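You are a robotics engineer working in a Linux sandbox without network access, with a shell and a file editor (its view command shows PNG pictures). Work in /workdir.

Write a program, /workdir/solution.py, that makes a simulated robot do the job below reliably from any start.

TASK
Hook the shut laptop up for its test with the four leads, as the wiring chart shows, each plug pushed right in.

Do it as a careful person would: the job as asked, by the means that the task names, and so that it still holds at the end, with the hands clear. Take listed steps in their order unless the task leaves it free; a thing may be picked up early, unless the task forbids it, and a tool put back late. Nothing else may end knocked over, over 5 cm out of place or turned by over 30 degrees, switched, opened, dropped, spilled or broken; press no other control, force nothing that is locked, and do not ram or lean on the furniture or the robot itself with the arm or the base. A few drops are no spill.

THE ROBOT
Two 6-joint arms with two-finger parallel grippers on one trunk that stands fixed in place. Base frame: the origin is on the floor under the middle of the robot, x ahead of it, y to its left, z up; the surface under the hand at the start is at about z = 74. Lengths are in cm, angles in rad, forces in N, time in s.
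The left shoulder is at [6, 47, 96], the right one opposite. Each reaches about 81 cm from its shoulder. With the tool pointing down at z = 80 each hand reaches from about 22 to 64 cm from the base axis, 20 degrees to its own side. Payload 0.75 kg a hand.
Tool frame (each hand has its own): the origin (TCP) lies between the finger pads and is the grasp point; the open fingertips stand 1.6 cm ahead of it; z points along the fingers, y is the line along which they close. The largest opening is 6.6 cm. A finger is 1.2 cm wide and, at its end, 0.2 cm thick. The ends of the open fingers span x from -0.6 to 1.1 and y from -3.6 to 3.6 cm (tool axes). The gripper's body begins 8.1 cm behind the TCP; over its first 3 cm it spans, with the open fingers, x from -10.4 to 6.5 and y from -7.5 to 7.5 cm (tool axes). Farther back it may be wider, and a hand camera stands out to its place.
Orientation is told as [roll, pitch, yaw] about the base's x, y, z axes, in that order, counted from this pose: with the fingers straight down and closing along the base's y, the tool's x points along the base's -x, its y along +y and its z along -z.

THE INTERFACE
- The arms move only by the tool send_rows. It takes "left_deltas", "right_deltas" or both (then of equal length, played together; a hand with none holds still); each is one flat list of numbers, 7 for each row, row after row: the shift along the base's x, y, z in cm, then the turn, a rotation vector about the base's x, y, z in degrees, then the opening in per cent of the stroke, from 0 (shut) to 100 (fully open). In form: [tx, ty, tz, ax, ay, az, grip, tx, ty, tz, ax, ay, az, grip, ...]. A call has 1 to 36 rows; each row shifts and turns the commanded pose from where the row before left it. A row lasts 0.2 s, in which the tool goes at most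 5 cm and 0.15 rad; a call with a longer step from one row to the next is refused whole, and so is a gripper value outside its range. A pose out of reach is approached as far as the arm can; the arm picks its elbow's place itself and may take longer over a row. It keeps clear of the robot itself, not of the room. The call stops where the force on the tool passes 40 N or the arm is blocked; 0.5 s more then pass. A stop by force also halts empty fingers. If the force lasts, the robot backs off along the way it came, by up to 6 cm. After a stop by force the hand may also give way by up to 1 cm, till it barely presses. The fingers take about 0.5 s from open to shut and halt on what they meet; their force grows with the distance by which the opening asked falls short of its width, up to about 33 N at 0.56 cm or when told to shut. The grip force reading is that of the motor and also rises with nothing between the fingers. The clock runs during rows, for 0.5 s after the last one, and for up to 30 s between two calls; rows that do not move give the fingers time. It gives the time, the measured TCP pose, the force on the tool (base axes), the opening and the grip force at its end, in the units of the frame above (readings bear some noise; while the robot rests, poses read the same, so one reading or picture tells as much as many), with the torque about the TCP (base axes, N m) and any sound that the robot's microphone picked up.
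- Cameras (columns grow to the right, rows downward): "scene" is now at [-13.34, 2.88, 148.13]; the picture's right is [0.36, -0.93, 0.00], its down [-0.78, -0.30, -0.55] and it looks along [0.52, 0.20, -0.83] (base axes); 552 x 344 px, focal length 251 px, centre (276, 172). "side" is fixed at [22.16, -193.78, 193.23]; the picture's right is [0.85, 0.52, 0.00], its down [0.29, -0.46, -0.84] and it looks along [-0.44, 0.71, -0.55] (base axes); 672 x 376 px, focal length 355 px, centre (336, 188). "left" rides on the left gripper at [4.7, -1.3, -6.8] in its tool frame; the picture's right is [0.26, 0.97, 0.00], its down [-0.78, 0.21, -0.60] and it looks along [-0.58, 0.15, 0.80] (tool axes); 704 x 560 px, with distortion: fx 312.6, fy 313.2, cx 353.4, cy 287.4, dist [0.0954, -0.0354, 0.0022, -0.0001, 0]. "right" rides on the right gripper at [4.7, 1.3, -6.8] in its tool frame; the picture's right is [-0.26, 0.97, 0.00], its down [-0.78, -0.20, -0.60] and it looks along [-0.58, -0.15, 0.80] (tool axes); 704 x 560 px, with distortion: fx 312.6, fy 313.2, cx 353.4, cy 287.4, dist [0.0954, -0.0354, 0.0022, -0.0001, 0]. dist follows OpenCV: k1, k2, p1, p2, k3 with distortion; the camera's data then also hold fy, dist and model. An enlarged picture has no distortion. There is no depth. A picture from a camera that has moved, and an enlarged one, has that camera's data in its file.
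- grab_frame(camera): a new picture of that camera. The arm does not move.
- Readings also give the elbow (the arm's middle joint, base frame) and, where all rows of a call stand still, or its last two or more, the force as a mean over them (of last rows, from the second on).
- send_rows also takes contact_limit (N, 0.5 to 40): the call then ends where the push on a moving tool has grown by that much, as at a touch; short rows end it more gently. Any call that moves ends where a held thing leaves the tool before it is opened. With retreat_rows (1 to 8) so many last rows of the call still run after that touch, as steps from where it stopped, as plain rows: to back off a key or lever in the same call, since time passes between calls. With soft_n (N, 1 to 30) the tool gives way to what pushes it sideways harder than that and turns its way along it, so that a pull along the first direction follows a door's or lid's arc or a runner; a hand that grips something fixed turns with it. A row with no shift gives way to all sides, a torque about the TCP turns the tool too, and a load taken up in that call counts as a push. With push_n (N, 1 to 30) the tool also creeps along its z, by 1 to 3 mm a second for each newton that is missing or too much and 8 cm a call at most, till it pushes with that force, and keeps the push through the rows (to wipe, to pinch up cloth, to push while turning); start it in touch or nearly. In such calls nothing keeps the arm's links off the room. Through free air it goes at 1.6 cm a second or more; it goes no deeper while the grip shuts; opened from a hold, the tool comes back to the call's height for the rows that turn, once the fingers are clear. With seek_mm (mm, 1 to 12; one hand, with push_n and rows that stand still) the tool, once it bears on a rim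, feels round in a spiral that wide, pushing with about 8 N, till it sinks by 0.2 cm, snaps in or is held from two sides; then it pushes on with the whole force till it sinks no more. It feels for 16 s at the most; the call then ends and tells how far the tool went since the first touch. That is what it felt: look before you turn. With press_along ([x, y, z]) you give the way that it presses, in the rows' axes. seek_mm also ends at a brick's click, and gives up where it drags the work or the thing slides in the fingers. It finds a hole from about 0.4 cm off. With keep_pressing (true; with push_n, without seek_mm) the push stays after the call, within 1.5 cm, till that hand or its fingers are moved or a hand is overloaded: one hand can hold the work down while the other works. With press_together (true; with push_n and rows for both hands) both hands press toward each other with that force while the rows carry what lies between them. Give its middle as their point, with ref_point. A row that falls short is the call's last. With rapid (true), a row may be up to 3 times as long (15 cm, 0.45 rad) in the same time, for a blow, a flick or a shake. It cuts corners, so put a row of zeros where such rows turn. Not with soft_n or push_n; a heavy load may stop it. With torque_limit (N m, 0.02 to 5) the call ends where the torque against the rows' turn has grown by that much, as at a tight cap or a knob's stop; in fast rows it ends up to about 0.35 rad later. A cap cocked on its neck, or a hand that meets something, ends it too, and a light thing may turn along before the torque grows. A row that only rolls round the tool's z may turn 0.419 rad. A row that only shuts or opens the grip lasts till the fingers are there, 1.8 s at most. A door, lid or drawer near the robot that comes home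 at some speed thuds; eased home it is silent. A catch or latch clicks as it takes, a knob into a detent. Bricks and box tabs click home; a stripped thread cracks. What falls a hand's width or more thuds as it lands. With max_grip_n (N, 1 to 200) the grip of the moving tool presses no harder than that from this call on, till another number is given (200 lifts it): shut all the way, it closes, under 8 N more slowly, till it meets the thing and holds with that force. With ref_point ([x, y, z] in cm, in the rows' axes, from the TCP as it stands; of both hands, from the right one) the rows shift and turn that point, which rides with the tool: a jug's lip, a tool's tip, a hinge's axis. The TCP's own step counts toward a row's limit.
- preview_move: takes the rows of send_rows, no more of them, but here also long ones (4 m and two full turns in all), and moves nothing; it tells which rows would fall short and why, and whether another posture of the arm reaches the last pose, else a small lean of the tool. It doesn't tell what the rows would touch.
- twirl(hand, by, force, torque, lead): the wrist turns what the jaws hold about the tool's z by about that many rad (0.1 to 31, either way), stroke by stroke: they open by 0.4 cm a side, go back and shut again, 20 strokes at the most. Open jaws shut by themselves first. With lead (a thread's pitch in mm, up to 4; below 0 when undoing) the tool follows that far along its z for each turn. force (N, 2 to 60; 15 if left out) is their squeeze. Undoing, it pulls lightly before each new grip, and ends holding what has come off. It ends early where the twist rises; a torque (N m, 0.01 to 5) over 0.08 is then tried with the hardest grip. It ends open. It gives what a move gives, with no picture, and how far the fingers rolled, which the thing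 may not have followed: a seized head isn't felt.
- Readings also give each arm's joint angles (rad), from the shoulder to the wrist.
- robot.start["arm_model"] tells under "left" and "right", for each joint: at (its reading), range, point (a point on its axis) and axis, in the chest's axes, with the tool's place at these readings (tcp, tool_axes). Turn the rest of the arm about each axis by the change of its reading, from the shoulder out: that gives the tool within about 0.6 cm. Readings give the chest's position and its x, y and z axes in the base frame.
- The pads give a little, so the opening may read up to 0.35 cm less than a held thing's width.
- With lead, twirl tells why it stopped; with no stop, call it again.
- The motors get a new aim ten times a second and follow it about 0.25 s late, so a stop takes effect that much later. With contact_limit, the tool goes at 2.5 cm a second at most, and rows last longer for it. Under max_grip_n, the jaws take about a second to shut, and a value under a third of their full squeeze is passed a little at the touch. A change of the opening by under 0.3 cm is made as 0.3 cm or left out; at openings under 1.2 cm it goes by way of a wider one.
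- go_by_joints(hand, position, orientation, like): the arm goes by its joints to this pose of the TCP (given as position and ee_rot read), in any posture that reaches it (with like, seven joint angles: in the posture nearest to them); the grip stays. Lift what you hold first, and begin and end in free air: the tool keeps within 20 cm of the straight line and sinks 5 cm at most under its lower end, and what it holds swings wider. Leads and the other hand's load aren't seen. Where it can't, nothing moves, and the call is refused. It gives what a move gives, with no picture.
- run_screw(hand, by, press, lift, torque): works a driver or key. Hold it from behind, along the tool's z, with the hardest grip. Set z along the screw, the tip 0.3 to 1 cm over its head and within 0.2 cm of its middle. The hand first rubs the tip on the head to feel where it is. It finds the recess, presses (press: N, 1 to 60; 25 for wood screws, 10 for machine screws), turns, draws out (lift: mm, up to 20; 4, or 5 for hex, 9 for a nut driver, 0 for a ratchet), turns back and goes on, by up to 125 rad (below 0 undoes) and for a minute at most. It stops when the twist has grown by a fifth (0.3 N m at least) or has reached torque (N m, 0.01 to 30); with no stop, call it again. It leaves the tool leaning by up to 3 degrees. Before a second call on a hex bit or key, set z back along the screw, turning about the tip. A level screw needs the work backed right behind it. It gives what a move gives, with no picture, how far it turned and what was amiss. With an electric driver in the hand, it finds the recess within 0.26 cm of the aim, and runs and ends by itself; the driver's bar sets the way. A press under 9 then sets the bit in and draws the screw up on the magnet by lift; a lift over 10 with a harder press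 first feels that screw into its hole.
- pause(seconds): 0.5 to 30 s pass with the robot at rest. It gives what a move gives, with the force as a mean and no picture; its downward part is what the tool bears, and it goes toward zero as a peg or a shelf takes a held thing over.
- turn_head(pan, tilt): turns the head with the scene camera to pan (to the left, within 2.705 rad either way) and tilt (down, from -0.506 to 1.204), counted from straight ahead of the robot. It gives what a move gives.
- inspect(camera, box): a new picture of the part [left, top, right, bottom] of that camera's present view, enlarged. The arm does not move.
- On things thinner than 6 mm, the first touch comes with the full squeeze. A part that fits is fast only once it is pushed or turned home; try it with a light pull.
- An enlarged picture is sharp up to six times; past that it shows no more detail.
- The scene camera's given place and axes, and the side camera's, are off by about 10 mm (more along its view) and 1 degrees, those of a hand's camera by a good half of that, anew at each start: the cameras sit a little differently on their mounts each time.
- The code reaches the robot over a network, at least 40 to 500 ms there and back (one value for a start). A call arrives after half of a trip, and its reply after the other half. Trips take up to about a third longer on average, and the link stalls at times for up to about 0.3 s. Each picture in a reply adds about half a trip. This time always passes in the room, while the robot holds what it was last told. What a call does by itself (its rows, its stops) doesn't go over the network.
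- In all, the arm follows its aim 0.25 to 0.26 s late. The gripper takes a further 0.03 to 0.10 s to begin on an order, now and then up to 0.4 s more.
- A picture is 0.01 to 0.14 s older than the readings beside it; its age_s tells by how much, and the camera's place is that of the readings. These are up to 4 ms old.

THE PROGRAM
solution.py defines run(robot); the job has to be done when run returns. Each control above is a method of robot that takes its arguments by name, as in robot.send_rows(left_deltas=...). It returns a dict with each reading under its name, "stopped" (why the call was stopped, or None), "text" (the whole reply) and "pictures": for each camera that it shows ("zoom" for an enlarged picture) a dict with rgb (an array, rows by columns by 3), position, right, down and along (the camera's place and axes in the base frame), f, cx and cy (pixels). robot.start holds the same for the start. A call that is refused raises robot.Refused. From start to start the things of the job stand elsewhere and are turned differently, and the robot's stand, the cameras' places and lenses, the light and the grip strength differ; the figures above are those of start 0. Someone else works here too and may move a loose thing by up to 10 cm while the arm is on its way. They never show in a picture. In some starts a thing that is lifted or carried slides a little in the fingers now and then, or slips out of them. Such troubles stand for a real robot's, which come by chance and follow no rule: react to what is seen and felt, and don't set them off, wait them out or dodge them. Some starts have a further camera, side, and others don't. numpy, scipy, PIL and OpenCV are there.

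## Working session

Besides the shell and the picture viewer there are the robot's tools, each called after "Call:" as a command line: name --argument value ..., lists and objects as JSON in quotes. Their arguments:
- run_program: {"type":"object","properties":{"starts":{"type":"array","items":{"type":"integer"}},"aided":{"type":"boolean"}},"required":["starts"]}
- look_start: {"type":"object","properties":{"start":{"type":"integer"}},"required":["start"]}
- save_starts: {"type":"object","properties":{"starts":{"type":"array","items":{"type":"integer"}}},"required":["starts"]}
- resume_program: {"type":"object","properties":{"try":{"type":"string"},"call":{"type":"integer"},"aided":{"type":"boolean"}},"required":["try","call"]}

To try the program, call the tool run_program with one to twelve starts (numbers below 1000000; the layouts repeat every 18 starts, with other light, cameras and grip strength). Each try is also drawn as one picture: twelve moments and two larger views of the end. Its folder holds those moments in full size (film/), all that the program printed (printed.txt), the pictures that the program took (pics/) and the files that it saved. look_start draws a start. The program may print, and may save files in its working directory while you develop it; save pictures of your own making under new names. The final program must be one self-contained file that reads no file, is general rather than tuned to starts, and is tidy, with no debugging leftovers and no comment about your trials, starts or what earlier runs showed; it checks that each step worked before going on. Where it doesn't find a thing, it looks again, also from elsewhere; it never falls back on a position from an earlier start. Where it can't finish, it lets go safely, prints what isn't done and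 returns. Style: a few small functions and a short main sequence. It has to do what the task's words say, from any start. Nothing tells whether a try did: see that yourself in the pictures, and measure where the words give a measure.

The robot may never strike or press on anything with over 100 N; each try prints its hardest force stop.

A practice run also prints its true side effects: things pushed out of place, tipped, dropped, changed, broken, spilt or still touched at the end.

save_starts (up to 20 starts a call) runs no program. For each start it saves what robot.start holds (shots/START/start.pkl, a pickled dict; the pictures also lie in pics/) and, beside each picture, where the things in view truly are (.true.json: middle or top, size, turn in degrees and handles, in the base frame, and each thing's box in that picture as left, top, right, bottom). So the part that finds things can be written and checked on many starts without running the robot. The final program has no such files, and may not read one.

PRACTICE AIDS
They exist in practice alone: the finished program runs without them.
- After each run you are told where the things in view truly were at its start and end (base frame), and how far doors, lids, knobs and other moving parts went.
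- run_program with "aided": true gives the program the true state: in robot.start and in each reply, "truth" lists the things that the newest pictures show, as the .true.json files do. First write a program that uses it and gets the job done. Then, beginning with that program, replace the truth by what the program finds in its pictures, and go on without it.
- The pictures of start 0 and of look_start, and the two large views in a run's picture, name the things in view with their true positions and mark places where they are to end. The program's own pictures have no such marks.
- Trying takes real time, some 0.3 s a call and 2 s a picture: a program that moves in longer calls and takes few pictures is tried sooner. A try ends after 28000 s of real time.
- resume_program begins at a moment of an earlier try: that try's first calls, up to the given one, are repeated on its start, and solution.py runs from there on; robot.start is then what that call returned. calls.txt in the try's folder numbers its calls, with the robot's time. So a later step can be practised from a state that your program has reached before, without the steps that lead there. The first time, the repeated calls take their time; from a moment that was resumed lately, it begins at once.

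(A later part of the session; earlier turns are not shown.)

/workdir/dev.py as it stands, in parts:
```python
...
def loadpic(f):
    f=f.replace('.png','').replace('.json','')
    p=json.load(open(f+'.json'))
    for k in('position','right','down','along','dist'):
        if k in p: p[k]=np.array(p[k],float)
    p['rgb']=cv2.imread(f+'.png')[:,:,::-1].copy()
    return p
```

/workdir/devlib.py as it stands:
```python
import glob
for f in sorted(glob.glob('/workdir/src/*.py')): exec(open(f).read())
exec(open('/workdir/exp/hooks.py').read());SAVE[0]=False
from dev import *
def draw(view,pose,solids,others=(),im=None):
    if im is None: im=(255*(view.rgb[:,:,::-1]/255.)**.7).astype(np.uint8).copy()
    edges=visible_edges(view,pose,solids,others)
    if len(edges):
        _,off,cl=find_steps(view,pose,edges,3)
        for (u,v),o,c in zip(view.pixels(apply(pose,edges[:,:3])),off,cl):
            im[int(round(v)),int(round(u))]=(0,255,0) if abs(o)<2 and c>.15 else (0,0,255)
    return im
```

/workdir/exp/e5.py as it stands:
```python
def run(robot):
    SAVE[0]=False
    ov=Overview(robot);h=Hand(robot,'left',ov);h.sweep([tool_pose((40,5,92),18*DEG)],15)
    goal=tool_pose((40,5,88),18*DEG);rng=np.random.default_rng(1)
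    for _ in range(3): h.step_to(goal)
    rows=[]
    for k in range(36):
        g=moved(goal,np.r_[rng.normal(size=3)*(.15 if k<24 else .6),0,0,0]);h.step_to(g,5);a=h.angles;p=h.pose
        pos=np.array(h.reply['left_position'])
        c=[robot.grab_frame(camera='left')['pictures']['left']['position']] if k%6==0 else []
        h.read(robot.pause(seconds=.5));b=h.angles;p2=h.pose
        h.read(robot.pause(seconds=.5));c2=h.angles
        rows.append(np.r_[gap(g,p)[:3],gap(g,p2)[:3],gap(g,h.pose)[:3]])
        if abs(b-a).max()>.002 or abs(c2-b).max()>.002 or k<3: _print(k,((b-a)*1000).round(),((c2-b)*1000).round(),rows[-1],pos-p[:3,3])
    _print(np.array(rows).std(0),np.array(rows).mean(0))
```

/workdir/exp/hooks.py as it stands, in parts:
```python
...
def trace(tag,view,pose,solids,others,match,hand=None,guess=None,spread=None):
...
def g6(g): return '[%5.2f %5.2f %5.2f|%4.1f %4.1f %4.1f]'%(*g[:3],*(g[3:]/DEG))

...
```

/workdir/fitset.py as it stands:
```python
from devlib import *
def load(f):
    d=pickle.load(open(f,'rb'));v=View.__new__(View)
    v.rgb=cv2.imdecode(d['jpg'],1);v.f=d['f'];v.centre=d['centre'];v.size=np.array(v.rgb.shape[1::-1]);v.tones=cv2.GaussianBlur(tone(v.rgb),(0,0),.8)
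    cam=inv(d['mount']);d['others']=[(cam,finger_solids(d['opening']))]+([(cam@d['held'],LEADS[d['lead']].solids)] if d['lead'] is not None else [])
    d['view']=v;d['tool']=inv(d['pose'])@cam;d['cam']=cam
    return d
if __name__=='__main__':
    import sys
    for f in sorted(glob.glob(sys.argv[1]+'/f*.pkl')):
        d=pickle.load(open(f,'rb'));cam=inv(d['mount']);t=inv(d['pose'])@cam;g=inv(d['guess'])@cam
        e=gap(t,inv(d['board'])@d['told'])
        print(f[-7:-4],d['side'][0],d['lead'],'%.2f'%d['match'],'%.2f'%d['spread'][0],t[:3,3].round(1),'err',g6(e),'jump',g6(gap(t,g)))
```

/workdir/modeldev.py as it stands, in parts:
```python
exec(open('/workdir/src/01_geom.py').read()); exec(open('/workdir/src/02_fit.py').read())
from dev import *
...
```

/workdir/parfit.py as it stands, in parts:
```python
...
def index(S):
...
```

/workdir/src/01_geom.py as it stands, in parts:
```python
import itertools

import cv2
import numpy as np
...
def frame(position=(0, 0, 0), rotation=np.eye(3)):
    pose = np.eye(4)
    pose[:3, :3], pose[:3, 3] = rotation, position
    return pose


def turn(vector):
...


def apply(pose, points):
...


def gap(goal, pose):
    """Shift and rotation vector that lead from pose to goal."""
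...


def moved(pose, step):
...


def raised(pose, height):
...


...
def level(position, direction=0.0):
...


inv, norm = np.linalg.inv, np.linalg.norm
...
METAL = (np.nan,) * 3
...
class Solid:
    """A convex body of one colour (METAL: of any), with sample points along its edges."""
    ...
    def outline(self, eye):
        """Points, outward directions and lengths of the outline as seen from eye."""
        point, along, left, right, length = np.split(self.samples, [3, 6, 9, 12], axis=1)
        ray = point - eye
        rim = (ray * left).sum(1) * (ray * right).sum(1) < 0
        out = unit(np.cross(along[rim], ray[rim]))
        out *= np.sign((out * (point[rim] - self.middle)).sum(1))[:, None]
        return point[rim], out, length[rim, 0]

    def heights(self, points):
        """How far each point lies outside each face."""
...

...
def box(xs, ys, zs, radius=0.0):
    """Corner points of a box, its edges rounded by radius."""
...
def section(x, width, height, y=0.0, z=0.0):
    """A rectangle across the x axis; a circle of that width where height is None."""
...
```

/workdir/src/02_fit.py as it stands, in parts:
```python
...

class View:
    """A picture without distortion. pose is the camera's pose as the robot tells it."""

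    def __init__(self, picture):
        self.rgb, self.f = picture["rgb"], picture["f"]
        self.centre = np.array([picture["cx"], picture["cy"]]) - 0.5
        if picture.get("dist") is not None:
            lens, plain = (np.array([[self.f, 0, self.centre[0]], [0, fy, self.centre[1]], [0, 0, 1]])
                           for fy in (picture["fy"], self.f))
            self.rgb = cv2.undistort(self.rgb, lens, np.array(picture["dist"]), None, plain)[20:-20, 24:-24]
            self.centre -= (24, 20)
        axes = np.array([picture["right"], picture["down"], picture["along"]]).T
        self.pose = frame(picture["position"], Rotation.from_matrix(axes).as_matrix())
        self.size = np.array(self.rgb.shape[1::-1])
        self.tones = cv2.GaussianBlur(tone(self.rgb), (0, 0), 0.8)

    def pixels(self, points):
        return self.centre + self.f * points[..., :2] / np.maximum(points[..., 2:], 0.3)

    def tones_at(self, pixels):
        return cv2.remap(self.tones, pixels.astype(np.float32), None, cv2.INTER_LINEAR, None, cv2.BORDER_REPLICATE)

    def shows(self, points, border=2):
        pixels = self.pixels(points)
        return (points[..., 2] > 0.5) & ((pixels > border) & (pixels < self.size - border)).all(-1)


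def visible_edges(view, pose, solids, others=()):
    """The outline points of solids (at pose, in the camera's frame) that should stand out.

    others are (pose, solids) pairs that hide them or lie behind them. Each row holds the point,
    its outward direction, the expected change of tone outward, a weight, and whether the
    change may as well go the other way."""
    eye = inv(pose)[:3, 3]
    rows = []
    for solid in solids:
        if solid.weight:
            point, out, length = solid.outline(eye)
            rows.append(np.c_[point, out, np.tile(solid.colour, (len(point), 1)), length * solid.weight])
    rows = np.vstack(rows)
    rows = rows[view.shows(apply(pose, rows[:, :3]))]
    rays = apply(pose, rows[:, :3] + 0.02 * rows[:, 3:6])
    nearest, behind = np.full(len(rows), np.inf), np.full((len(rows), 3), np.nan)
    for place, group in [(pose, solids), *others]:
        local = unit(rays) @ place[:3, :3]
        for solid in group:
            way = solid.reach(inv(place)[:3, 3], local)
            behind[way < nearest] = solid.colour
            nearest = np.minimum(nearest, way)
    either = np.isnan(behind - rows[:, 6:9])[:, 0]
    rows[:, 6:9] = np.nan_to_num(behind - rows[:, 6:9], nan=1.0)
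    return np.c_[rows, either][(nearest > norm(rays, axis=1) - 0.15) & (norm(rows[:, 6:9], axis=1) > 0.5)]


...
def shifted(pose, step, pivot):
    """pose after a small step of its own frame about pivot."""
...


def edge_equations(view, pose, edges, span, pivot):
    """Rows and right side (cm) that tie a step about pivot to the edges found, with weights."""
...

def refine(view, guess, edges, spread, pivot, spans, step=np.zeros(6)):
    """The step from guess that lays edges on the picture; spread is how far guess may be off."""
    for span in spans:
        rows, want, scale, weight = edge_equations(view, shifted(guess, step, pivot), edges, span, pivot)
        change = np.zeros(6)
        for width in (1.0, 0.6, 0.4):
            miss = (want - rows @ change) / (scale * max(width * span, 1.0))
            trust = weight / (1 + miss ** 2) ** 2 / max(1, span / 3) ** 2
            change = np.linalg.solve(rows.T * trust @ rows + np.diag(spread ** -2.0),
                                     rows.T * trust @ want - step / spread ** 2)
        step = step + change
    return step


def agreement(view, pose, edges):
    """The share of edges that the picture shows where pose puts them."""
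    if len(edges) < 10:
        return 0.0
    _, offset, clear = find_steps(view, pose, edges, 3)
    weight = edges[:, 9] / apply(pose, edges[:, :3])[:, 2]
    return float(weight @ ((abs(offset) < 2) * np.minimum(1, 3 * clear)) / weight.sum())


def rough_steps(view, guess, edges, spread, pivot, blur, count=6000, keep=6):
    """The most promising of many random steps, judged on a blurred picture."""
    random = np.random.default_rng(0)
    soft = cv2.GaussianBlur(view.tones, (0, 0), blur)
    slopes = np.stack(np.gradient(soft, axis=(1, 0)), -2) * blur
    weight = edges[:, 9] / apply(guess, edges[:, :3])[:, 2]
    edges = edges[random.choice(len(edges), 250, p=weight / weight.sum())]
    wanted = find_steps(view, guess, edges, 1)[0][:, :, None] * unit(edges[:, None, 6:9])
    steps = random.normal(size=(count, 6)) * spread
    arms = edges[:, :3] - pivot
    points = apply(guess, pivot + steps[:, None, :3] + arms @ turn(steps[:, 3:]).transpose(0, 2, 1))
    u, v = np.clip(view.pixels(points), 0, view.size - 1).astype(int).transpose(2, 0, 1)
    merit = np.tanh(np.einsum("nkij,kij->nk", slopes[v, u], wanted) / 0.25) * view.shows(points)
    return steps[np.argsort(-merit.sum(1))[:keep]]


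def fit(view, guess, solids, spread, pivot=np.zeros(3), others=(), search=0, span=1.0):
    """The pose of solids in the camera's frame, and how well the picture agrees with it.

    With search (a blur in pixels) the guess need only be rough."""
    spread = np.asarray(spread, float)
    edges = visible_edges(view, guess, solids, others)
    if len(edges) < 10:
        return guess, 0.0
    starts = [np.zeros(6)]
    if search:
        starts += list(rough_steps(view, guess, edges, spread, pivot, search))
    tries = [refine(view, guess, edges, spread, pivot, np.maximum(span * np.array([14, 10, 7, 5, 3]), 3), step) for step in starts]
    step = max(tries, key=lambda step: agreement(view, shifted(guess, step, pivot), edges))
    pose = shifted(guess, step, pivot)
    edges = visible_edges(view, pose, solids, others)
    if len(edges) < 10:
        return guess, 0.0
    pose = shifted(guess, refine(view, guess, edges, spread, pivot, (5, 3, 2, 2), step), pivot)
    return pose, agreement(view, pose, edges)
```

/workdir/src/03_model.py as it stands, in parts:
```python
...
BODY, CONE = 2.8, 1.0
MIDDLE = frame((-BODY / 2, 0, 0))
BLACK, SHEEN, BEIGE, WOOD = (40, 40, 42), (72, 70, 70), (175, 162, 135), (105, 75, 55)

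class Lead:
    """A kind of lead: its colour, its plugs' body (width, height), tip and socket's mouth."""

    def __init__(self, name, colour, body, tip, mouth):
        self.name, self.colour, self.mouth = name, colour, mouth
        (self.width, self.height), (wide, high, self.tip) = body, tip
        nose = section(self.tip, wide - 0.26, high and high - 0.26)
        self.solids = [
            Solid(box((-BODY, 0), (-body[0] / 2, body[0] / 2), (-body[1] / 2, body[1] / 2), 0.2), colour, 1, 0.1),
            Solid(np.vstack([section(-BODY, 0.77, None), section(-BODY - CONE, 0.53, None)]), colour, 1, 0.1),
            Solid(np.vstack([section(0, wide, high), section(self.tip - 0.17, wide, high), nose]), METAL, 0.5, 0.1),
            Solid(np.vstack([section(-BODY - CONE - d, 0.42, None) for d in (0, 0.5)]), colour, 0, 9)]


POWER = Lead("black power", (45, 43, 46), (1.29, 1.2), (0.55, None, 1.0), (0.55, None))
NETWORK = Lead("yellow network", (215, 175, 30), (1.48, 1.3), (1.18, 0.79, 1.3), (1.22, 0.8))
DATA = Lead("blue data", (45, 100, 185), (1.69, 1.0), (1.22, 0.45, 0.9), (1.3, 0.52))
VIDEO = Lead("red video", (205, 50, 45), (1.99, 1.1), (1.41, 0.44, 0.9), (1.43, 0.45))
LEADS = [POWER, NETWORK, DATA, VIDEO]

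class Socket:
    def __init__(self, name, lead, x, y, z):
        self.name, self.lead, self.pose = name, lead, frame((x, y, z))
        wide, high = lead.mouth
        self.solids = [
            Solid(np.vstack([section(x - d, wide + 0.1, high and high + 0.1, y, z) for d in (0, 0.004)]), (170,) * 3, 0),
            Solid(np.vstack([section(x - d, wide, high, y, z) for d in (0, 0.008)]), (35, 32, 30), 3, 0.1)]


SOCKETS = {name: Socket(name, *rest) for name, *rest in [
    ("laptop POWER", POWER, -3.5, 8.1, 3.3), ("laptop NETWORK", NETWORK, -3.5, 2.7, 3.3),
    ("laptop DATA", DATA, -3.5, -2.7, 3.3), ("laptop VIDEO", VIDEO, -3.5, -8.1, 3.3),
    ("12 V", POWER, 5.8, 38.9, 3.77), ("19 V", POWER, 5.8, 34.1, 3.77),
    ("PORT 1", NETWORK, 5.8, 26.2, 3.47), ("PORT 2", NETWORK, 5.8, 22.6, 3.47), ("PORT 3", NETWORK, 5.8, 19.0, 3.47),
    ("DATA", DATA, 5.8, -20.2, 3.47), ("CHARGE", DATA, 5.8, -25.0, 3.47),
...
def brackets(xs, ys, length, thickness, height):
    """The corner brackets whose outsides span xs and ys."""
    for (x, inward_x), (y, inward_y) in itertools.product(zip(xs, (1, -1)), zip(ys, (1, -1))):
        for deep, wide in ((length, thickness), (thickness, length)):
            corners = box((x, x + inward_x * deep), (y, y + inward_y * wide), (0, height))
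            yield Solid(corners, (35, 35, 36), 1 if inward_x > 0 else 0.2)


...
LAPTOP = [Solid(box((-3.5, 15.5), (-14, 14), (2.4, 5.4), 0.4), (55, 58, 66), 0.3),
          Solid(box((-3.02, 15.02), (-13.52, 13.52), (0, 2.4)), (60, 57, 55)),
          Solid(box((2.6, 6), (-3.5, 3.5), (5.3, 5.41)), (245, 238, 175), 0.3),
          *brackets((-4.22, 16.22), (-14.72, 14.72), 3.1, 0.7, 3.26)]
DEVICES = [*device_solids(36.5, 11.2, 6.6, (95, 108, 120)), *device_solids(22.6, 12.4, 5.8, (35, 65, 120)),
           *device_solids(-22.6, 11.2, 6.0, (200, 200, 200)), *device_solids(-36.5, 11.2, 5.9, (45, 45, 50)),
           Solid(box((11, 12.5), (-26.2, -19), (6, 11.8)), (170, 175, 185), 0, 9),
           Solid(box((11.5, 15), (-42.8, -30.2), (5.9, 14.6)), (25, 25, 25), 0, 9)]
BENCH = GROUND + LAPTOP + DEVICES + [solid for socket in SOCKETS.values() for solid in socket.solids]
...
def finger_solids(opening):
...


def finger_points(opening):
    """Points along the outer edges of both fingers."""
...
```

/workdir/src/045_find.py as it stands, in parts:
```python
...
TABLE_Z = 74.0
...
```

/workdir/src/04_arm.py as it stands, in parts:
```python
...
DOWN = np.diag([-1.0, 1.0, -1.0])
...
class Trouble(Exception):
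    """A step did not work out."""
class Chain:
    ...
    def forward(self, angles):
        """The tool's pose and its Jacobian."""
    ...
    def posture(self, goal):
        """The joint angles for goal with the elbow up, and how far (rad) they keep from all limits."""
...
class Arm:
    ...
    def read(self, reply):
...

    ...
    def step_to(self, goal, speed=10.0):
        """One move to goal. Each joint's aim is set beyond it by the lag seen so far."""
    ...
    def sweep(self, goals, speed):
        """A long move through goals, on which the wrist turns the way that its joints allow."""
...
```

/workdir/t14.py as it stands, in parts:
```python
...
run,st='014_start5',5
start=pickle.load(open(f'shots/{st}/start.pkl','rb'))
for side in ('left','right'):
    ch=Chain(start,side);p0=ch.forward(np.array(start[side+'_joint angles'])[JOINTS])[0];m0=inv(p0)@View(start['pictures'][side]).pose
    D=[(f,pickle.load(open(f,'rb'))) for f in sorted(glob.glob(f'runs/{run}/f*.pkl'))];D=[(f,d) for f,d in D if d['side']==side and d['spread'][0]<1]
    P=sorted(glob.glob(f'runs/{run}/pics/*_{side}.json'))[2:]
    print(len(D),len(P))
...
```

```bash
cd /workdir && python3 - <<'E'
def sub(f,a,b):
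    s=open(f).read();assert a in s,(f,a);open(f,'w').write(s.replace(a,b))
sub('src/01_geom.py','import itertools\n','import itertools\nfrom collections import namedtuple\n')
sub('src/01_geom.py','''        """Points, outward directions and lengths of the outline as seen from eye."""''','''        """Points, outward directions and lengths of the outline as seen from eye,
        and the angle under which the solid is seen across it."""''')
sub('src/01_geom.py','''        return point[rim], out, length[rim, 0]
''','''        across = (out * point[rim]).sum(1) - (out @ self.corners.T).min(1)
        return point[rim], out, length[rim, 0], across / norm(ray[rim], axis=1)
''')
f='src/02_fit.py'
sub(f,'''class View:''','''Fit = namedtuple("Fit", "pose match doubt")


class View:''')
sub(f,'''            point, out, length = solid.outline(eye)
            rows.append(np.c_[point, out, np.tile(solid.colour, (len(point), 1)), length * solid.weight])
''','''            point, out, length, across = solid.outline(eye)
            row = np.c_[point, out, np.tile(solid.colour, (len(point), 1)), length * solid.weight]
            rows.append(row[across * view.f > 4])
''')
sub(f,'norm(rows[:, 6:9], axis=1) > 0.5)]','norm(rows[:, 6:9], axis=1) > 0.65)]')
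s=open(f).read()
a=s.index('def refine(');b=s.index('def agreement(')
s=s[:a]+'''def refine(view, guess, edges, doubt, pivot, spans, step):
    """The step from guess that lays edges on the picture, and its covariance. doubt is that of guess."""
    prior = inv(doubt)
    for span in spans:
        rows, want, scale, weight = edge_equations(view, shifted(guess, step, pivot), edges, span, pivot)
        change = np.zeros(6)
        for width in (1.0, 0.6, 0.4):
            miss = (want - rows @ change) / (scale * max(width * span, 1.0))
            trust = weight / (1 + miss ** 2) ** 2 / max(1, span / 3) ** 2
            doubt = inv(rows.T * trust @ rows + prior)
            change = doubt @ (rows.T * trust @ want - prior @ step)
        step = step + change
    return step, doubt


'''+s[b:]
s=s.replace('def rough_steps(view, guess, edges, spread,','def rough_steps(view, guess, edges, doubt,').replace('steps = random.normal(size=(count, 6)) * spread','steps = random.multivariate_normal(np.zeros(6), doubt, count)')
a=s.index('def fit(')
s=s[:a]+'''def fit(view, guess, solids, doubt, pivot=np.zeros(3), others=(), search=0, span=1.0):
    """The pose of solids in the camera's frame, and how well the picture agrees with it.

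    doubt is the covariance of guess. With search (a blur in pixels) the guess need only be rough."""
    edges = visible_edges(view, guess, solids, others)
    if len(edges) < 10:
        return Fit(guess, 0.0, doubt)
    starts = [np.zeros(6), *(rough_steps(view, guess, edges, doubt, pivot, search) if search else [])]
    spans = np.maximum(span * np.array([14, 10, 7, 5, 3]), 3)
    steps = [refine(view, guess, edges, doubt, pivot, spans[skip:], start)[0] for start in starts for skip in (0, 3)]
    step = max(steps, key=lambda step: agreement(view, shifted(guess, step, pivot), edges) - 0.002 * step @ inv(doubt) @ step)
    edges = visible_edges(view, shifted(guess, step, pivot), solids, others)
    if len(edges) < 10:
        return Fit(guess, 0.0, doubt)
    step, doubt = refine(view, guess, edges, doubt, pivot, (5, 3, 2, 2), step)
    pose = shifted(guess, step, pivot)
    return Fit(pose, agreement(view, pose, edges), doubt)


def spread(*deviations):
    """A covariance from standard deviations."""
    return np.diag(np.hstack(deviations) ** 2.0)
'''
open(f,'w').write(s)
f='src/03_model.py'
s=open(f).read()
a=s.index('class Lead:');b=s.index('POWER = Lead')
s=s[:a]+'''class Lead:
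    """A kind of lead: its colour, its plugs' body (width, height), tip and socket's mouth."""

    def __init__(self, name, colour, body, tip, mouth):
        self.name, self.colour, self.mouth = name, colour, mouth
        (self.width, self.height), (*self.shell, self.tip) = body, tip
        self.solids = self.plug_at(np.eye(4))

    def plug_at(self, pose):
        wide, high = self.shell
        body = box((-BODY, 0), (-self.width / 2, self.width / 2), (-self.height / 2, self.height / 2), 0.2)
        cone = [section(-BODY, 0.77, None), section(-BODY - CONE, 0.53, None)]
        tip = [section(0, wide, high), section(self.tip - 0.17, wide, high), section(self.tip, wide - 0.26, high and high - 0.26)]
        cable = [section(-BODY - CONE - length, 0.42, None) for length in (0, 0.5)]
        parts = [(body, self.colour, 1), (cone, self.colour, 1), (tip, METAL, 0.5), (cable, self.colour, 0)]
        return [Solid(apply(pose, np.vstack(corners)), colour, weight, 0.1) for corners, colour, weight in parts]


'''+s[b:]
s=s.replace('''        wide, high = lead.mouth
''','''        self.plug, (wide, high) = lead.plug_at(self.pose), lead.mouth
''')
s=s.replace('Solid(corners, (35, 35, 36), 1 if','Solid(corners, (42, 42, 43), 1 if')
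open(f,'w').write(s)
E
cat > src/05_hand.py <<'E'


# ---------------------------------------------------------------- an arm with its camera

CLOSE_UP = [212, 150, 492, 373]
PALM = np.array([*itertools.product(np.linspace(-10.4, 6.5, 8), np.linspace(-7.5, 7.5, 7), [-8.1]), (5.5, 0, -6)])


def tool_pose(position, lean=0.0, direction=0.0):
    """The tool with its fingers down and leaning forward; direction 0 looks along x."""
    return level(position, direction) @ frame(rotation=turn(-Y * lean) @ DOWN)


class Offsets:
    """A Kalman filter for why the tool is not where the motors tell: offsets of the six joints,
    of the board's pose and of the camera's, and a rest that holds for one place only."""

    START = spread([0.012] * 3, [0.035] * 3, [1.3] * 3, [0.012] * 3, [0.15] * 3, [0.007] * 3)
    DRIFT = spread([0.0003] * 6, [0.015] * 3, [0.0003] * 3, [0.0] * 6)
    REST = spread([0.12] * 3, [0.005] * 3)

    def __init__(self):
        self.values, self.doubt = np.zeros(18), self.START
        self.rest, self.place = np.zeros(6), np.zeros(3)

    def predict(self, told, jacobian):
        """The step from the told pose to the true one (board's frame), and its covariance."""
        lever = np.eye(6)
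        lever[:3, 3:] = np.cross(np.eye(3), told[:3, 3]).T
        self.effect = np.c_[jacobian, lever, np.kron(np.eye(2), told[:3, :3])]
        near = np.exp(-norm(told[:3, 3] - self.place) / 10)
        return self.effect @ self.values + near * self.rest, self.effect @ self.doubt @ self.effect.T + self.REST

    def learn(self, told, jacobian, error, doubt):
        expected = self.predict(told, jacobian)[1]
        gain = self.doubt @ self.effect.T @ inv(expected)
        self.values = self.values + gain @ (error - self.effect @ self.values)
        self.doubt = self.doubt - gain @ (expected - doubt) @ gain.T + self.DRIFT
        self.rest, self.place = error - self.effect @ self.values, told[:3, 3]


class Hand(Arm):
    """An arm that finds out by its camera where it truly is. Poses are in the board's frame."""

    def __init__(self, robot, side, bench):
        super().__init__(robot, side)
        self.bench, self.sign = bench, 1 if side == "left" else -1
        self.seats = [inv(self.pose) @ View(robot.start["pictures"][side]).pose]
        self.mount, self.offsets = self.seats[0], Offsets()
        self.lead, self.held = None, None

    def state(self):
        """The told pose and the Jacobian in the board's frame."""
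        back = inv(self.bench.board)
        return back @ self.pose, np.kron(np.eye(2), back[:3, :3]) @ self.jacobian

    @property
    def error(self):
        return self.offsets.predict(*self.state())[0]

    @property
    def tool(self):
        return moved(self.state()[0], self.error)

    def told(self, goal):
        """What the motors tell when the tool is at goal."""
        return self.bench.board @ moved(goal, -self.error)

    def ease(self, goal, opening):
        """How well the tool can be at goal: above 0 where it is in reach and clear of the devices."""
        margin = min(self.chain.posture(self.told(goal))[1] - 0.06, 0.25)
        if margin < 0:
            return margin
        points = apply(goal, np.vstack([PALM, finger_points(opening)]))
        return min(margin, *(0.3 * (solid.heights(points).max(1).min() - 0.15) for solid in LAPTOP + DEVICES))

    def go(self, goal, within=np.inf, speed=8.0):
        """Move to goal, and correct till the tool is within that many cm of it."""
        for _ in range(5):
            self.step_to(self.told(goal), speed)
            if norm(gap(goal, self.tool) * (1, 1, 1, 3, 3, 3)) < within:
                break

    def travel(self, *goals):
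        self.sweep([self.told(goal) for goal in goals], 9 if self.lead else 20)
        self.go(goals[-1])

    def park(self):
        rise = [raised(self.pose, 7)] if self.pose[2, 3] < TABLE_Z + 18 else []
        self.sweep(rise + [tool_pose((24, 58 * self.sign, TABLE_Z + 30))], 22)

    def picture(self):
        """A view from the hand. The arm creeps, so its pose is taken anew from the camera's."""
        view = View(self.robot.grab_frame(camera=self.side)["pictures"][self.side])
        self.seats.append(inv(self.chain.forward(self.angles)[0]) @ view.pose)
        seat = moved(self.seats[0], np.median([gap(seat, self.seats[0]) for seat in self.seats], axis=0))
        self.pose = view.pose @ inv(seat)
        return view

    def close_up(self):
        return View(self.robot.inspect(camera=self.side, box=CLOSE_UP)["pictures"]["zoom"])

    def calibrate(self):
        """Find the camera's place on the hand by its view of the fingers over the bare board."""
        backdrop = [(np.eye(4), [Solid(box((-99, 99), (-99, 99), (30, 31)), BEIGE, 0, 200)])]
        self.grip, self.offsets = 60.0, Offsets()
        for x, y in ((-13, 7), (-14, 11), (-16, 3)):
            place = tool_pose((x, y * self.sign, 8))
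            self.travel(raised(place, 6), place)
            view, fingers = self.picture(), finger_solids(self.opening)
            seen = fit(view, inv(self.seats[0]), fingers, spread([0.5] * 3, [0.005] * 3), self.seats[0][:3, 3], backdrop, 4)
            trace("calibrate", view, seen, fingers, backdrop)
            if seen.match > 0.7:
                self.mount, self.lens = inv(seen.pose), frame(rotation=self.close_up().pose[:3, :3].T @ view.pose[:3, :3])
                return self.locate()
        raise Trouble(f"the {self.side} camera does not show the fingers")

    def locate(self):
        """Correct the tool's pose by a view of the bench; return that view."""
        view, camera, solids = self.picture(), inv(self.mount), self.bench.solids()
        others = [(camera, finger_solids(self.opening))] + ([(camera @ self.held, self.lead.solids)] if self.lead else [])
        tool, doubt = self.tool, self.offsets.predict(*self.state())[1]
        for widen, blur, enough in ((1, 5 * (doubt.trace() > 0.1), 0.8), (2, 3, 0.55)):
            seen = fit(view, camera @ inv(tool), solids, widen ** 2 * doubt, tool[:3, 3], others, blur)
            trace("locate", view, seen, solids, others, self, camera @ inv(tool), doubt)
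            if seen.match > enough:
                self.offsets.learn(*self.state(), gap(inv(seen.pose) @ camera, self.state()[0]), seen.doubt / widen ** 2)
                return view
        raise Trouble(f"the {self.side} camera does not show the bench")

    def spot(self, lead, guess, doubt, view=None, search=0):
        """The pose of the plug near guess, from view or else from a close-up."""
        camera = inv(self.mount) if view else self.lens @ inv(self.mount)
        view, board = view or self.close_up(), camera @ inv(self.tool)
        others = [(camera, finger_solids(self.opening)), (board, self.bench.solids())]
        for widen, blur in ((1, search), (2, 6)):
            seen = fit(view, board @ guess, lead.solids, widen ** 2 * doubt, MIDDLE[:3, 3], others, blur)
            trace("plug", view, seen, lead.solids, others)
            if seen.match > 0.6:
                return inv(board) @ seen.pose
        raise Trouble(f"the {lead.name} plug is not where it was expected")

    def held_plug(self):
        """Look where the plug in the fingers is."""
        if abs(self.opening - self.lead.width) > 0.4:
            raise Trouble(f"the {self.lead.name} plug is not in the fingers")
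        self.locate()
        pose = self.spot(self.lead, self.tool @ self.held, spread(0.15, 0.07, 0.15, 0.02, 0.05, 0.02))
        self.held = inv(self.tool) @ pose
        return pose
E
cat > replay.py <<'E'
from fitset import *
import sys
from multiprocessing import Pool
class B:
    def solids(s): return BENCH+[x for n in s.plugged for x in SOCKETS[n].plug]
def replay(a):
    run,st,side=a
    start=pickle.load(open(f'shots/{st}/start.pkl','rb'))
    class R: pass
    r=R();r.start=start;b=B();h=Hand(r,side,b)
    D=[(f,load(f)) for f in sorted(glob.glob(f'runs/{run}/f*.pkl'))];D=[(f,d) for f,d in D if d['side']==side and d['spread'][0]<1]
    P=sorted(glob.glob(f'runs/{run}/pics/*_{side}.json'))[2:]
    b.board=D[0][1]['board'];out=[]
    for (f,d),p in zip(D,P):
        pic=loadpic(p);r.grab_frame=lambda camera:{'pictures':{side:pic}}
        h.angles=d['angles'];h.pose,h.jacobian=h.chain.forward(h.angles);h.opening=d['opening'];h.mount=d['mount'];h.lead=None if d['lead'] is None else LEADS[d['lead']];h.held=d['held'];b.plugged=d['plugged']
        T=[];globals()['trace']=None
        import devlib;devlib.trace=lambda tag,view,seen,solids,others,hand,guess,doubt:T.append((view,seen,solids,others,guess,doubt))
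        t=time.time()
        try: h.locate();ok=''
        except Trouble: ok='FAIL'
        view,seen,solids,others,guess,doubt=T[-1];cam=inv(h.mount)
        out.append('%s %s %s old %.2f new %s sd %.2f %s jump %s %.1fs %s'%(f[-7:-4],side[0],d['lead'],d['match'],' '.join('%.2f'%x[1].match for x in T),doubt[:3,:3].trace()**.5,(inv(seen.pose)@cam)[:3,3].round(1),g6(gap(inv(seen.pose)@cam,inv(guess)@cam)),time.time()-t,ok))
        cv2.imwrite(f'v/r/{st}_{f[-7:-4]}.jpg',draw(view,seen.pose,solids,others)[::-1,::-1])
    return out
if __name__=='__main__':
    os.makedirs('v/r',exist_ok=True)
    jobs=[(f'014_start{st}',st,side) for st in (5,11,0) for side in('left','right')]
    with Pool(6) as p: res=p.map(replay,jobs)
    for j,o in zip(jobs,res): open(f'v/replay_{j[1]}_{j[2]}.txt','w').write('\n'.join(o)+'\n')
E
nproc; export OMP_NUM_THREADS=1; time python3 replay.py; cat v/replay_5_left.txt
```

```text
2
Still running in the background as job /tmp/bash_jobs.1000/b80a91bc644c (pid 3033).
```

```bash
cd /workdir && top -bn1 | head -15; ls v/r | wc -l; cat v/replay_5_left.txt
```

```text
top - 05:14:31 up  2:15,  0 users,  load average: 7.37, 7.20, 4.66
Tasks: 88 total, 4 running, 84 sleep, 0 d-sleep, 0 stopped, 0 zombie
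%Cpu(s): 95.5 us,  4.5 sy,  0.0 ni,  0.0 id,  0.0 wa,  0.0 hi,  0.0 si,  0.0 st 
MiB Mem :   3984.7 total,   1354.5 free,   2680.2 used,    148.2 buff/cache     
MiB Swap:      0.0 total,      0.0 free,      0.0 used.   1304.5 avail Mem 

  PID USER      PR  NI    VIRT    RES    SHR S  %CPU  %MEM     TIME+ COMMAND
 3040 agent     20   0 1098536 690732  17012 R  79.1  16.9   2:31.36 python3.13
 3042 agent     20   0 1242468 829644  11532 R  74.2  20.3   1:58.72 python3.13
 3043 agent     20   0 1446344   1.0g  19084 R  49.4  25.5   1:56.33 python3.13
    1 root      10 -10   65220  13328  10128 S   0.0   0.3   0:39.73 process_a+
    2 root      20   0       0      0      0 S   0.0   0.0   0:00.00 kthreadd
    3 root      20   0       0      0      0 S   0.0   0.0   0:00.00 pool_work+
    4 root       0 -20       0      0      0 I   0.0   0.0   0:00.00 kworker/R+
    5 root       0 -20       0      0      0 I   0.0   0.0   0:00.00 kworker/R+
13cat: v/replay_5_left.txt: No such file or directory
```

```bash
cd /workdir && kill -- -$(cat /tmp/bash_jobs.1000/b80a91bc644c/pid); sleep 1; pkill -f replay.py; python3 - <<'E'
s=open('replay.py').read()
s=s.replace("D=[(f,load(f)) for f","D=[(f,pickle.load(open(f,'rb'))) for f")
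s=s[:s.index("if __name__")]+'''if __name__=='__main__':
    os.makedirs('v/r',exist_ok=True)
    for st in sys.argv[2:]:
        j=(f'014_start{st}',int(st),sys.argv[1]);open(f'v/replay_{j[1]}_{j[2]}.txt','w').write('\\n'.join(replay(j))+'\\n')
'''
open('replay.py','w').write(s)
E
export OMP_NUM_THREADS=1; time timeout 300 python3 -m cProfile -s tottime replay.py left 5 | head -25; cat v/replay_5_left.txt
```

```text
         12096485 function calls (12081560 primitive calls) in 21.966 seconds

   Ordered by: internal time

   ncalls  tottime  percall  cumtime  percall filename:lineno(function)
   272830    5.472    0.000    5.472    0.000 {method 'reduce' of 'numpy.ufunc' objects}
    19083    3.607    0.000    7.878    0.000 <string>:102(reach)
   130600    1.516    0.000    2.183    0.000 _index_tricks_impl.py:344(__getitem__)
       14    0.873    0.062    2.723    0.195 <string>:123(rough_steps)
     1839    0.869    0.000    1.805    0.001 <string>:63(find_steps)
      511    0.768    0.002    3.905    0.008 <string>:70(__init__)
     3972    0.763    0.000    0.763    0.000 <string>:24(pixels)
       61    0.660    0.011    0.660    0.011 {imread}
   277211    0.634    0.000    1.142    0.000 _linalg.py:2623(norm)
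    13669    0.565    0.000    1.793    0.000 <string>:87(outline)
     4908    0.335    0.000    0.335    0.000 <string>:25(apply)
   133309    0.313    0.000    0.976    0.000 <string>:54(unit)
      205    0.299    0.001   10.748    0.052 <string>:35(visible_edges)
       61    0.267    0.004    3.563    0.058 devlib.py:5(draw)
     5517    0.236    0.000    0.236    0.000 {remap}
  1152012    0.234    0.000    0.234    0.000 {built-in method numpy.array}
  1857462    0.214    0.000    0.214    0.000 {built-in method builtins.isinstance}
  1489493    0.189    0.000    0.189    0.000 {method 'append' of 'list' objects}
    15355    0.176    0.000    0.599    0.000 numeric.py:1556(cross)
       62    0.166    0.003    0.166    0.003 {undistort}
003 l None old 0.85 new 0.95 sd 2.68 [-13.7   7.1   9.3] jump [-0.50 -0.24  1.53| 0.0 -2.2 -3.3] 0.5s 
016 l None old 0.64 new 0.80 0.80 sd 0.54 [-8.5 16.9  8.7] jump [ 0.17  0.31  0.03| 0.2 -0.2  0.1] 0.9s 
018 l None old 0.65 new 0.80 0.80 sd 0.29 [-8.8 16.9  4.9] jump [-0.03  0.04  0.01|-0.1 -0.0  0.0] 0.5s 
020 l None old 0.65 new 0.76 0.75 sd 0.26 [-8.7 16.9  3.3] jump [ 0.03  0.00 -0.00|-0.0  0.0 -0.0] 0.5s 
022 l None old 0.60 new 0.69 0.68 sd 0.25 [-8.8 16.8  1.9] jump [-0.10 -0.06 -0.03|-0.1 -0.2  0.1] 0.5s 
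024 l 0 old 0.60 new 0.70 0.71 sd 0.24 [-8.7 16.7  1.9] jump [ 0.04  0.04  0.02|-0.0  0.2 -0.1] 0.5s 
026 l 0 old 0.92 new 0.92 sd 0.45 [ 0.8 33.3  8.4] jump [-0.13 -0.02 -0.04|-0.0  0.1 -0.0] 0.4s 
028 l 0 old 0.98 new 0.99 sd 0.28 [ 1.2 34.2  5.3] jump [-0.04  0.01  0.01|-0.1 -0.1 -0.1] 0.1s 
030 l 0 old 0.98 new 0.99 sd 0.25 [ 2.1 34.2  5.1] jump [-0.01  0.03  0.01|-0.0 -0.1 -0.0] 0.1s 
032 l 0 old 0.90 new 0.90 sd 0.24 [ 2.7 34.1  5.1] jump [-0.01 -0.01 -0.03|-0.1 -0.0 -0.1] 0.1s 
034 l 0 old 0.88 new 0.88 sd 0.24 [ 3.2 34.2  5.3] jump [ 0.01  0.01  0.06|-0.1 -0.0 -0.0] 0.1s 
036 l 0 old 0.87 new 0.87 sd 0.23 [ 3.3 34.2  5.3] jump [ 0.01  0.02  0.00|-0.0  0.0 -0.0] 0.1s 
038 l 0 old 0.87 new 0.86 sd 0.23 [ 3.6 34.1  5.2] jump [ 0.00  0.04  0.01|-0.0  0.0 -0.0] 0.1s 
040 l 0 old 0.86 new 0.85 sd 0.23 [ 3.7 34.1  5.2] jump [-0.04 -0.01  0.01|-0.0 -0.0  0.0] 0.1s 
042 l 0 old 0.85 new 0.85 sd 0.23 [ 3.7 34.1  5.2] jump [ 0.01  0.00  0.01| 0.0 -0.0 -0.0] 0.1s 
044 l 0 old 0.83 new 0.85 sd 0.23 [ 4.1 34.1  5.3] jump [ 0.01  0.00  0.00| 0.0 -0.0  0.1] 0.1s 
046 l 0 old 0.83 new 0.84 sd 0.23 [ 4.1 34.1  5.3] jump [-0.03 -0.01  0.00| 0.1 -0.0  0.1] 0.1s 
048 l None old 0.76 new 0.77 0.77 sd 0.23 [ 4.2 34.1  5.4] jump [ 0.00 -0.06 -0.07|-0.0 -0.2  0.1] 0.5s 
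058 l None old 0.66 new 0.94 sd 0.26 [-13.6  17.    8.1] jump [-0.07 -0.07  0.02| 0.0  0.1  0.1] 0.2s 
060 l None old 0.76 new 0.95 sd 0.25 [-13.7  16.9   5. ] jump [-0.02  0.00 -0.02|-0.0 -0.0  0.0] 0.2s 
062 l None old 0.68 new 0.94 sd 0.24 [-13.7  17.    3.5] jump [-0.01 -0.01 -0.00|-0.0  0.0  0.0] 0.2s 
064 l None old 0.84 new 0.89 sd 0.24 [-13.8  16.9   1.9] jump [-0.02 -0.01 -0.05|-0.0 -0.2 -0.0] 0.2s 
066 l 0 old 0.96 new 0.96 sd 0.23 [-13.7  16.8   1.9] jump [-0.03  0.02  0.02|-0.2 -0.0 -0.0] 0.2s 
068 l 0 old 0.98 new 1.00 sd 0.28 [-8.8  7.2  7.8] jump [ 0.04 -0.00 -0.03|-0.0 -0.2  0.1] 0.2s 
070 l 0 old 0.99 new 1.00 sd 0.25 [-8.3  8.   4.8] jump [-0.01 -0.04  0.01| 0.1 -0.1  0.0] 0.1s 
072 l 0 old 1.00 new 1.00 sd 0.24 [-7.3  8.1  4.7] jump [ 0.03 -0.02 -0.02| 0.0  0.0  0.0] 0.1s 
074 l 0 old 1.00 new 1.00 sd 0.24 [-6.8  8.1  4.6] jump [-0.01  0.01 -0.00| 0.0 -0.0  0.0] 0.1s 
076 l 0 old 1.00 new 1.00 sd 0.23 [-6.6  7.8  5. ] jump [-0.00 -0.02  0.05| 0.1 -0.0  0.1] 0.1s 
078 l 0 old 1.00 new 1.00 sd 0.23 [-7.   8.3  4.3] jump [ 0.03  0.00 -0.04|-0.0  0.0  0.0] 0.1s 
080 l 0 old 1.00 new 1.00 sd 0.23 [-6.7  8.   4.9] jump [-0.02  0.01 -0.00| 0.0 -0.0  0.0] 0.1s 
082 l 0 old 1.00 new 1.00 sd 0.23 [-6.7  8.1  4.8] jump [ 0.01 -0.01 -0.02| 0.0  0.0 -0.0] 0.1s 
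084 l 0 old 1.00 new 1.00 sd 0.23 [-6.8  8.   4.8] jump [ 0.02 -0.01  0.02| 0.0 -0.0 -0.0] 0.1s 
086 l 0 old 1.00 new 1.00 sd 0.23 [-6.8  8.1  4.7] jump [-0.01  0.01 -0.01|-0.0 -0.0 -0.0] 0.1s 
088 l 0 old 1.00 new 1.00 sd 0.23 [-6.2  8.1  4.7] jump [-0.02  0.02 -0.05| 0.0 -0.0  0.0] 0.1s 
090 l 0 old 0.97 new 1.00 sd 0.23 [-6.   8.1  4.7] jump [ 0.02 -0.01  0.02| 0.0 -0.0  0.0] 0.2s 
092 l 0 old 0.97 new 1.00 sd 0.23 [-5.8  8.1  4.7] jump [-0.01  0.01  0.04| 0.0  0.0 -0.0] 0.2s 
094 l 0 old 0.95 new 0.98 sd 0.23 [-5.3  8.1  4.7] jump [-0.02  0.01 -0.01| 0.0  0.0  0.0] 0.1s 
096 l 0 old 0.95 new 0.98 sd 0.23 [-5.3  8.1  4.7] jump [-0.01  0.01  0.01| 0.0 -0.0  0.0] 0.1s 
098 l None old 0.84 new 0.87 sd 0.23 [-4.7  8.4  4.8] jump [ 0.02 -0.07 -0.02| 0.0 -0.0  0.0] 0.1s 
184 l None old 0.90 new 0.94 sd 0.26 [ 1.  20.9  8.7] jump [ 0.00 -0.03  0.03| 0.2  0.1 -0.1] 0.2s 
186 l None old 0.71 new 0.80 sd 0.25 [ 0.6 20.5  5. ] jump [-0.08  0.02  0.02|-0.0 -0.1  0.0] 0.2s 
188 l None old 0.63 new 0.75 0.85 sd 0.24 [ 0.8 20.4  3.3] jump [ 0.15 -0.11 -0.10|-0.3  0.4 -0.2] 0.7s 
190 l None old 0.63 new 0.70 0.69 sd 0.23 [ 0.7 20.2  2. ] jump [-0.03  0.00  0.02| 0.1 -0.3  0.1] 0.6s 
192 l 1 old 0.64 new 0.64 0.64 sd 0.23 [ 0.7 20.2  2. ] jump [-0.01  0.02  0.00| 0.0  0.1 -0.0] 0.7s 
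194 l 1 old 0.76 new 0.82 sd 0.23 [ 0.2 21.9  7.9] jump [-0.08  0.06  0.04|-0.0 -0.0 -0.1] 0.2s 
196 l 1 old 0.85 new 0.91 sd 0.23 [ 0.7 22.6  4.8] jump [-0.05  0.01  0.00| 0.0 -0.1  0.0] 0.2s 
198 l 1 old 0.90 new 0.92 sd 0.23 [ 1.7 22.6  4.9] jump [ 0.03 -0.02  0.00| 0.0 -0.0  0.0] 0.2s 
200 l 1 old 0.89 new 0.91 sd 0.23 [ 2.3 22.6  4.9] jump [ 0.01  0.02 -0.01|-0.0 -0.0 -0.0] 0.2s 
202 l 1 old 0.83 new 0.87 sd 0.23 [ 2.9 22.6  4.9] jump [-0.00 -0.02 -0.01| 0.0 -0.1  0.0] 0.1s 
204 l 1 old 0.83 new 0.84 sd 0.23 [ 3.4 22.6  4.9] jump [-0.03  0.02 -0.01| 0.0 -0.1  0.0] 0.2s 
206 l 1 old 0.73 new 0.74 0.77 sd 0.23 [ 3.9 22.6  4.9] jump [ 0.00 -0.01  0.03| 0.0  0.0 -0.0] 0.5s 
208 l 1 old 0.80 new 0.83 sd 0.23 [ 4.1 22.6  4.9] jump [ 0.01  0.01  0.01| 0.0  0.0  0.0] 0.1s 
210 l 1 old 0.78 new 0.81 sd 0.23 [ 4.1 22.6  5. ] jump [-0.01  0.01  0.01| 0.0  0.0  0.0] 0.1s 
212 l None old 0.63 new 0.66 0.67 sd 0.23 [ 4.5 22.8  5. ] jump [ 0.01 -0.03 -0.01|-0.1 -0.0 -0.0] 0.5s 
220 l None old 0.61 new 0.90 sd 0.24 [-4.4 21.   8.3] jump [-0.00  0.03 -0.00| 0.2  0.2 -0.0] 0.3s 
222 l None old 0.59 new 0.91 sd 0.23 [-4.7 20.7  5. ] jump [-0.01  0.03  0.02| 0.0 -0.0  0.1] 0.3s 
224 l None old 0.56 new 0.83 sd 0.23 [-4.4 20.6  3.4] jump [-0.01  0.01 -0.01|-0.1  0.0 -0.2] 0.3s 
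226 l None old 0.49 new 0.90 sd 0.23 [-4.5 20.4  2. ] jump [-0.02 -0.08 -0.05| 0.1 -0.2  0.1] 0.2s 
229 l 1 old 0.46 new 0.91 sd 0.23 [-4.6 20.4  1.9] jump [ 0.01 -0.02 -0.00| 0.0 -0.0  0.1] 0.2s 
232 l 1 old 0.48 new 0.96 sd 0.26 [-12.6   3.9   9.4] jump [-0.09 -0.08  0.16|-0.3  0.3 -0.1] 0.2s 
234 l 1 old 0.34 new 0.96 sd 0.24 [-12.7   3.7  10.2] jump [ 0.00 -0.02  0.06|-0.0  0.1 -0.0] 0.2s 
real	0m22.086s
user	0m21.376s
sys	0m0.730s
```

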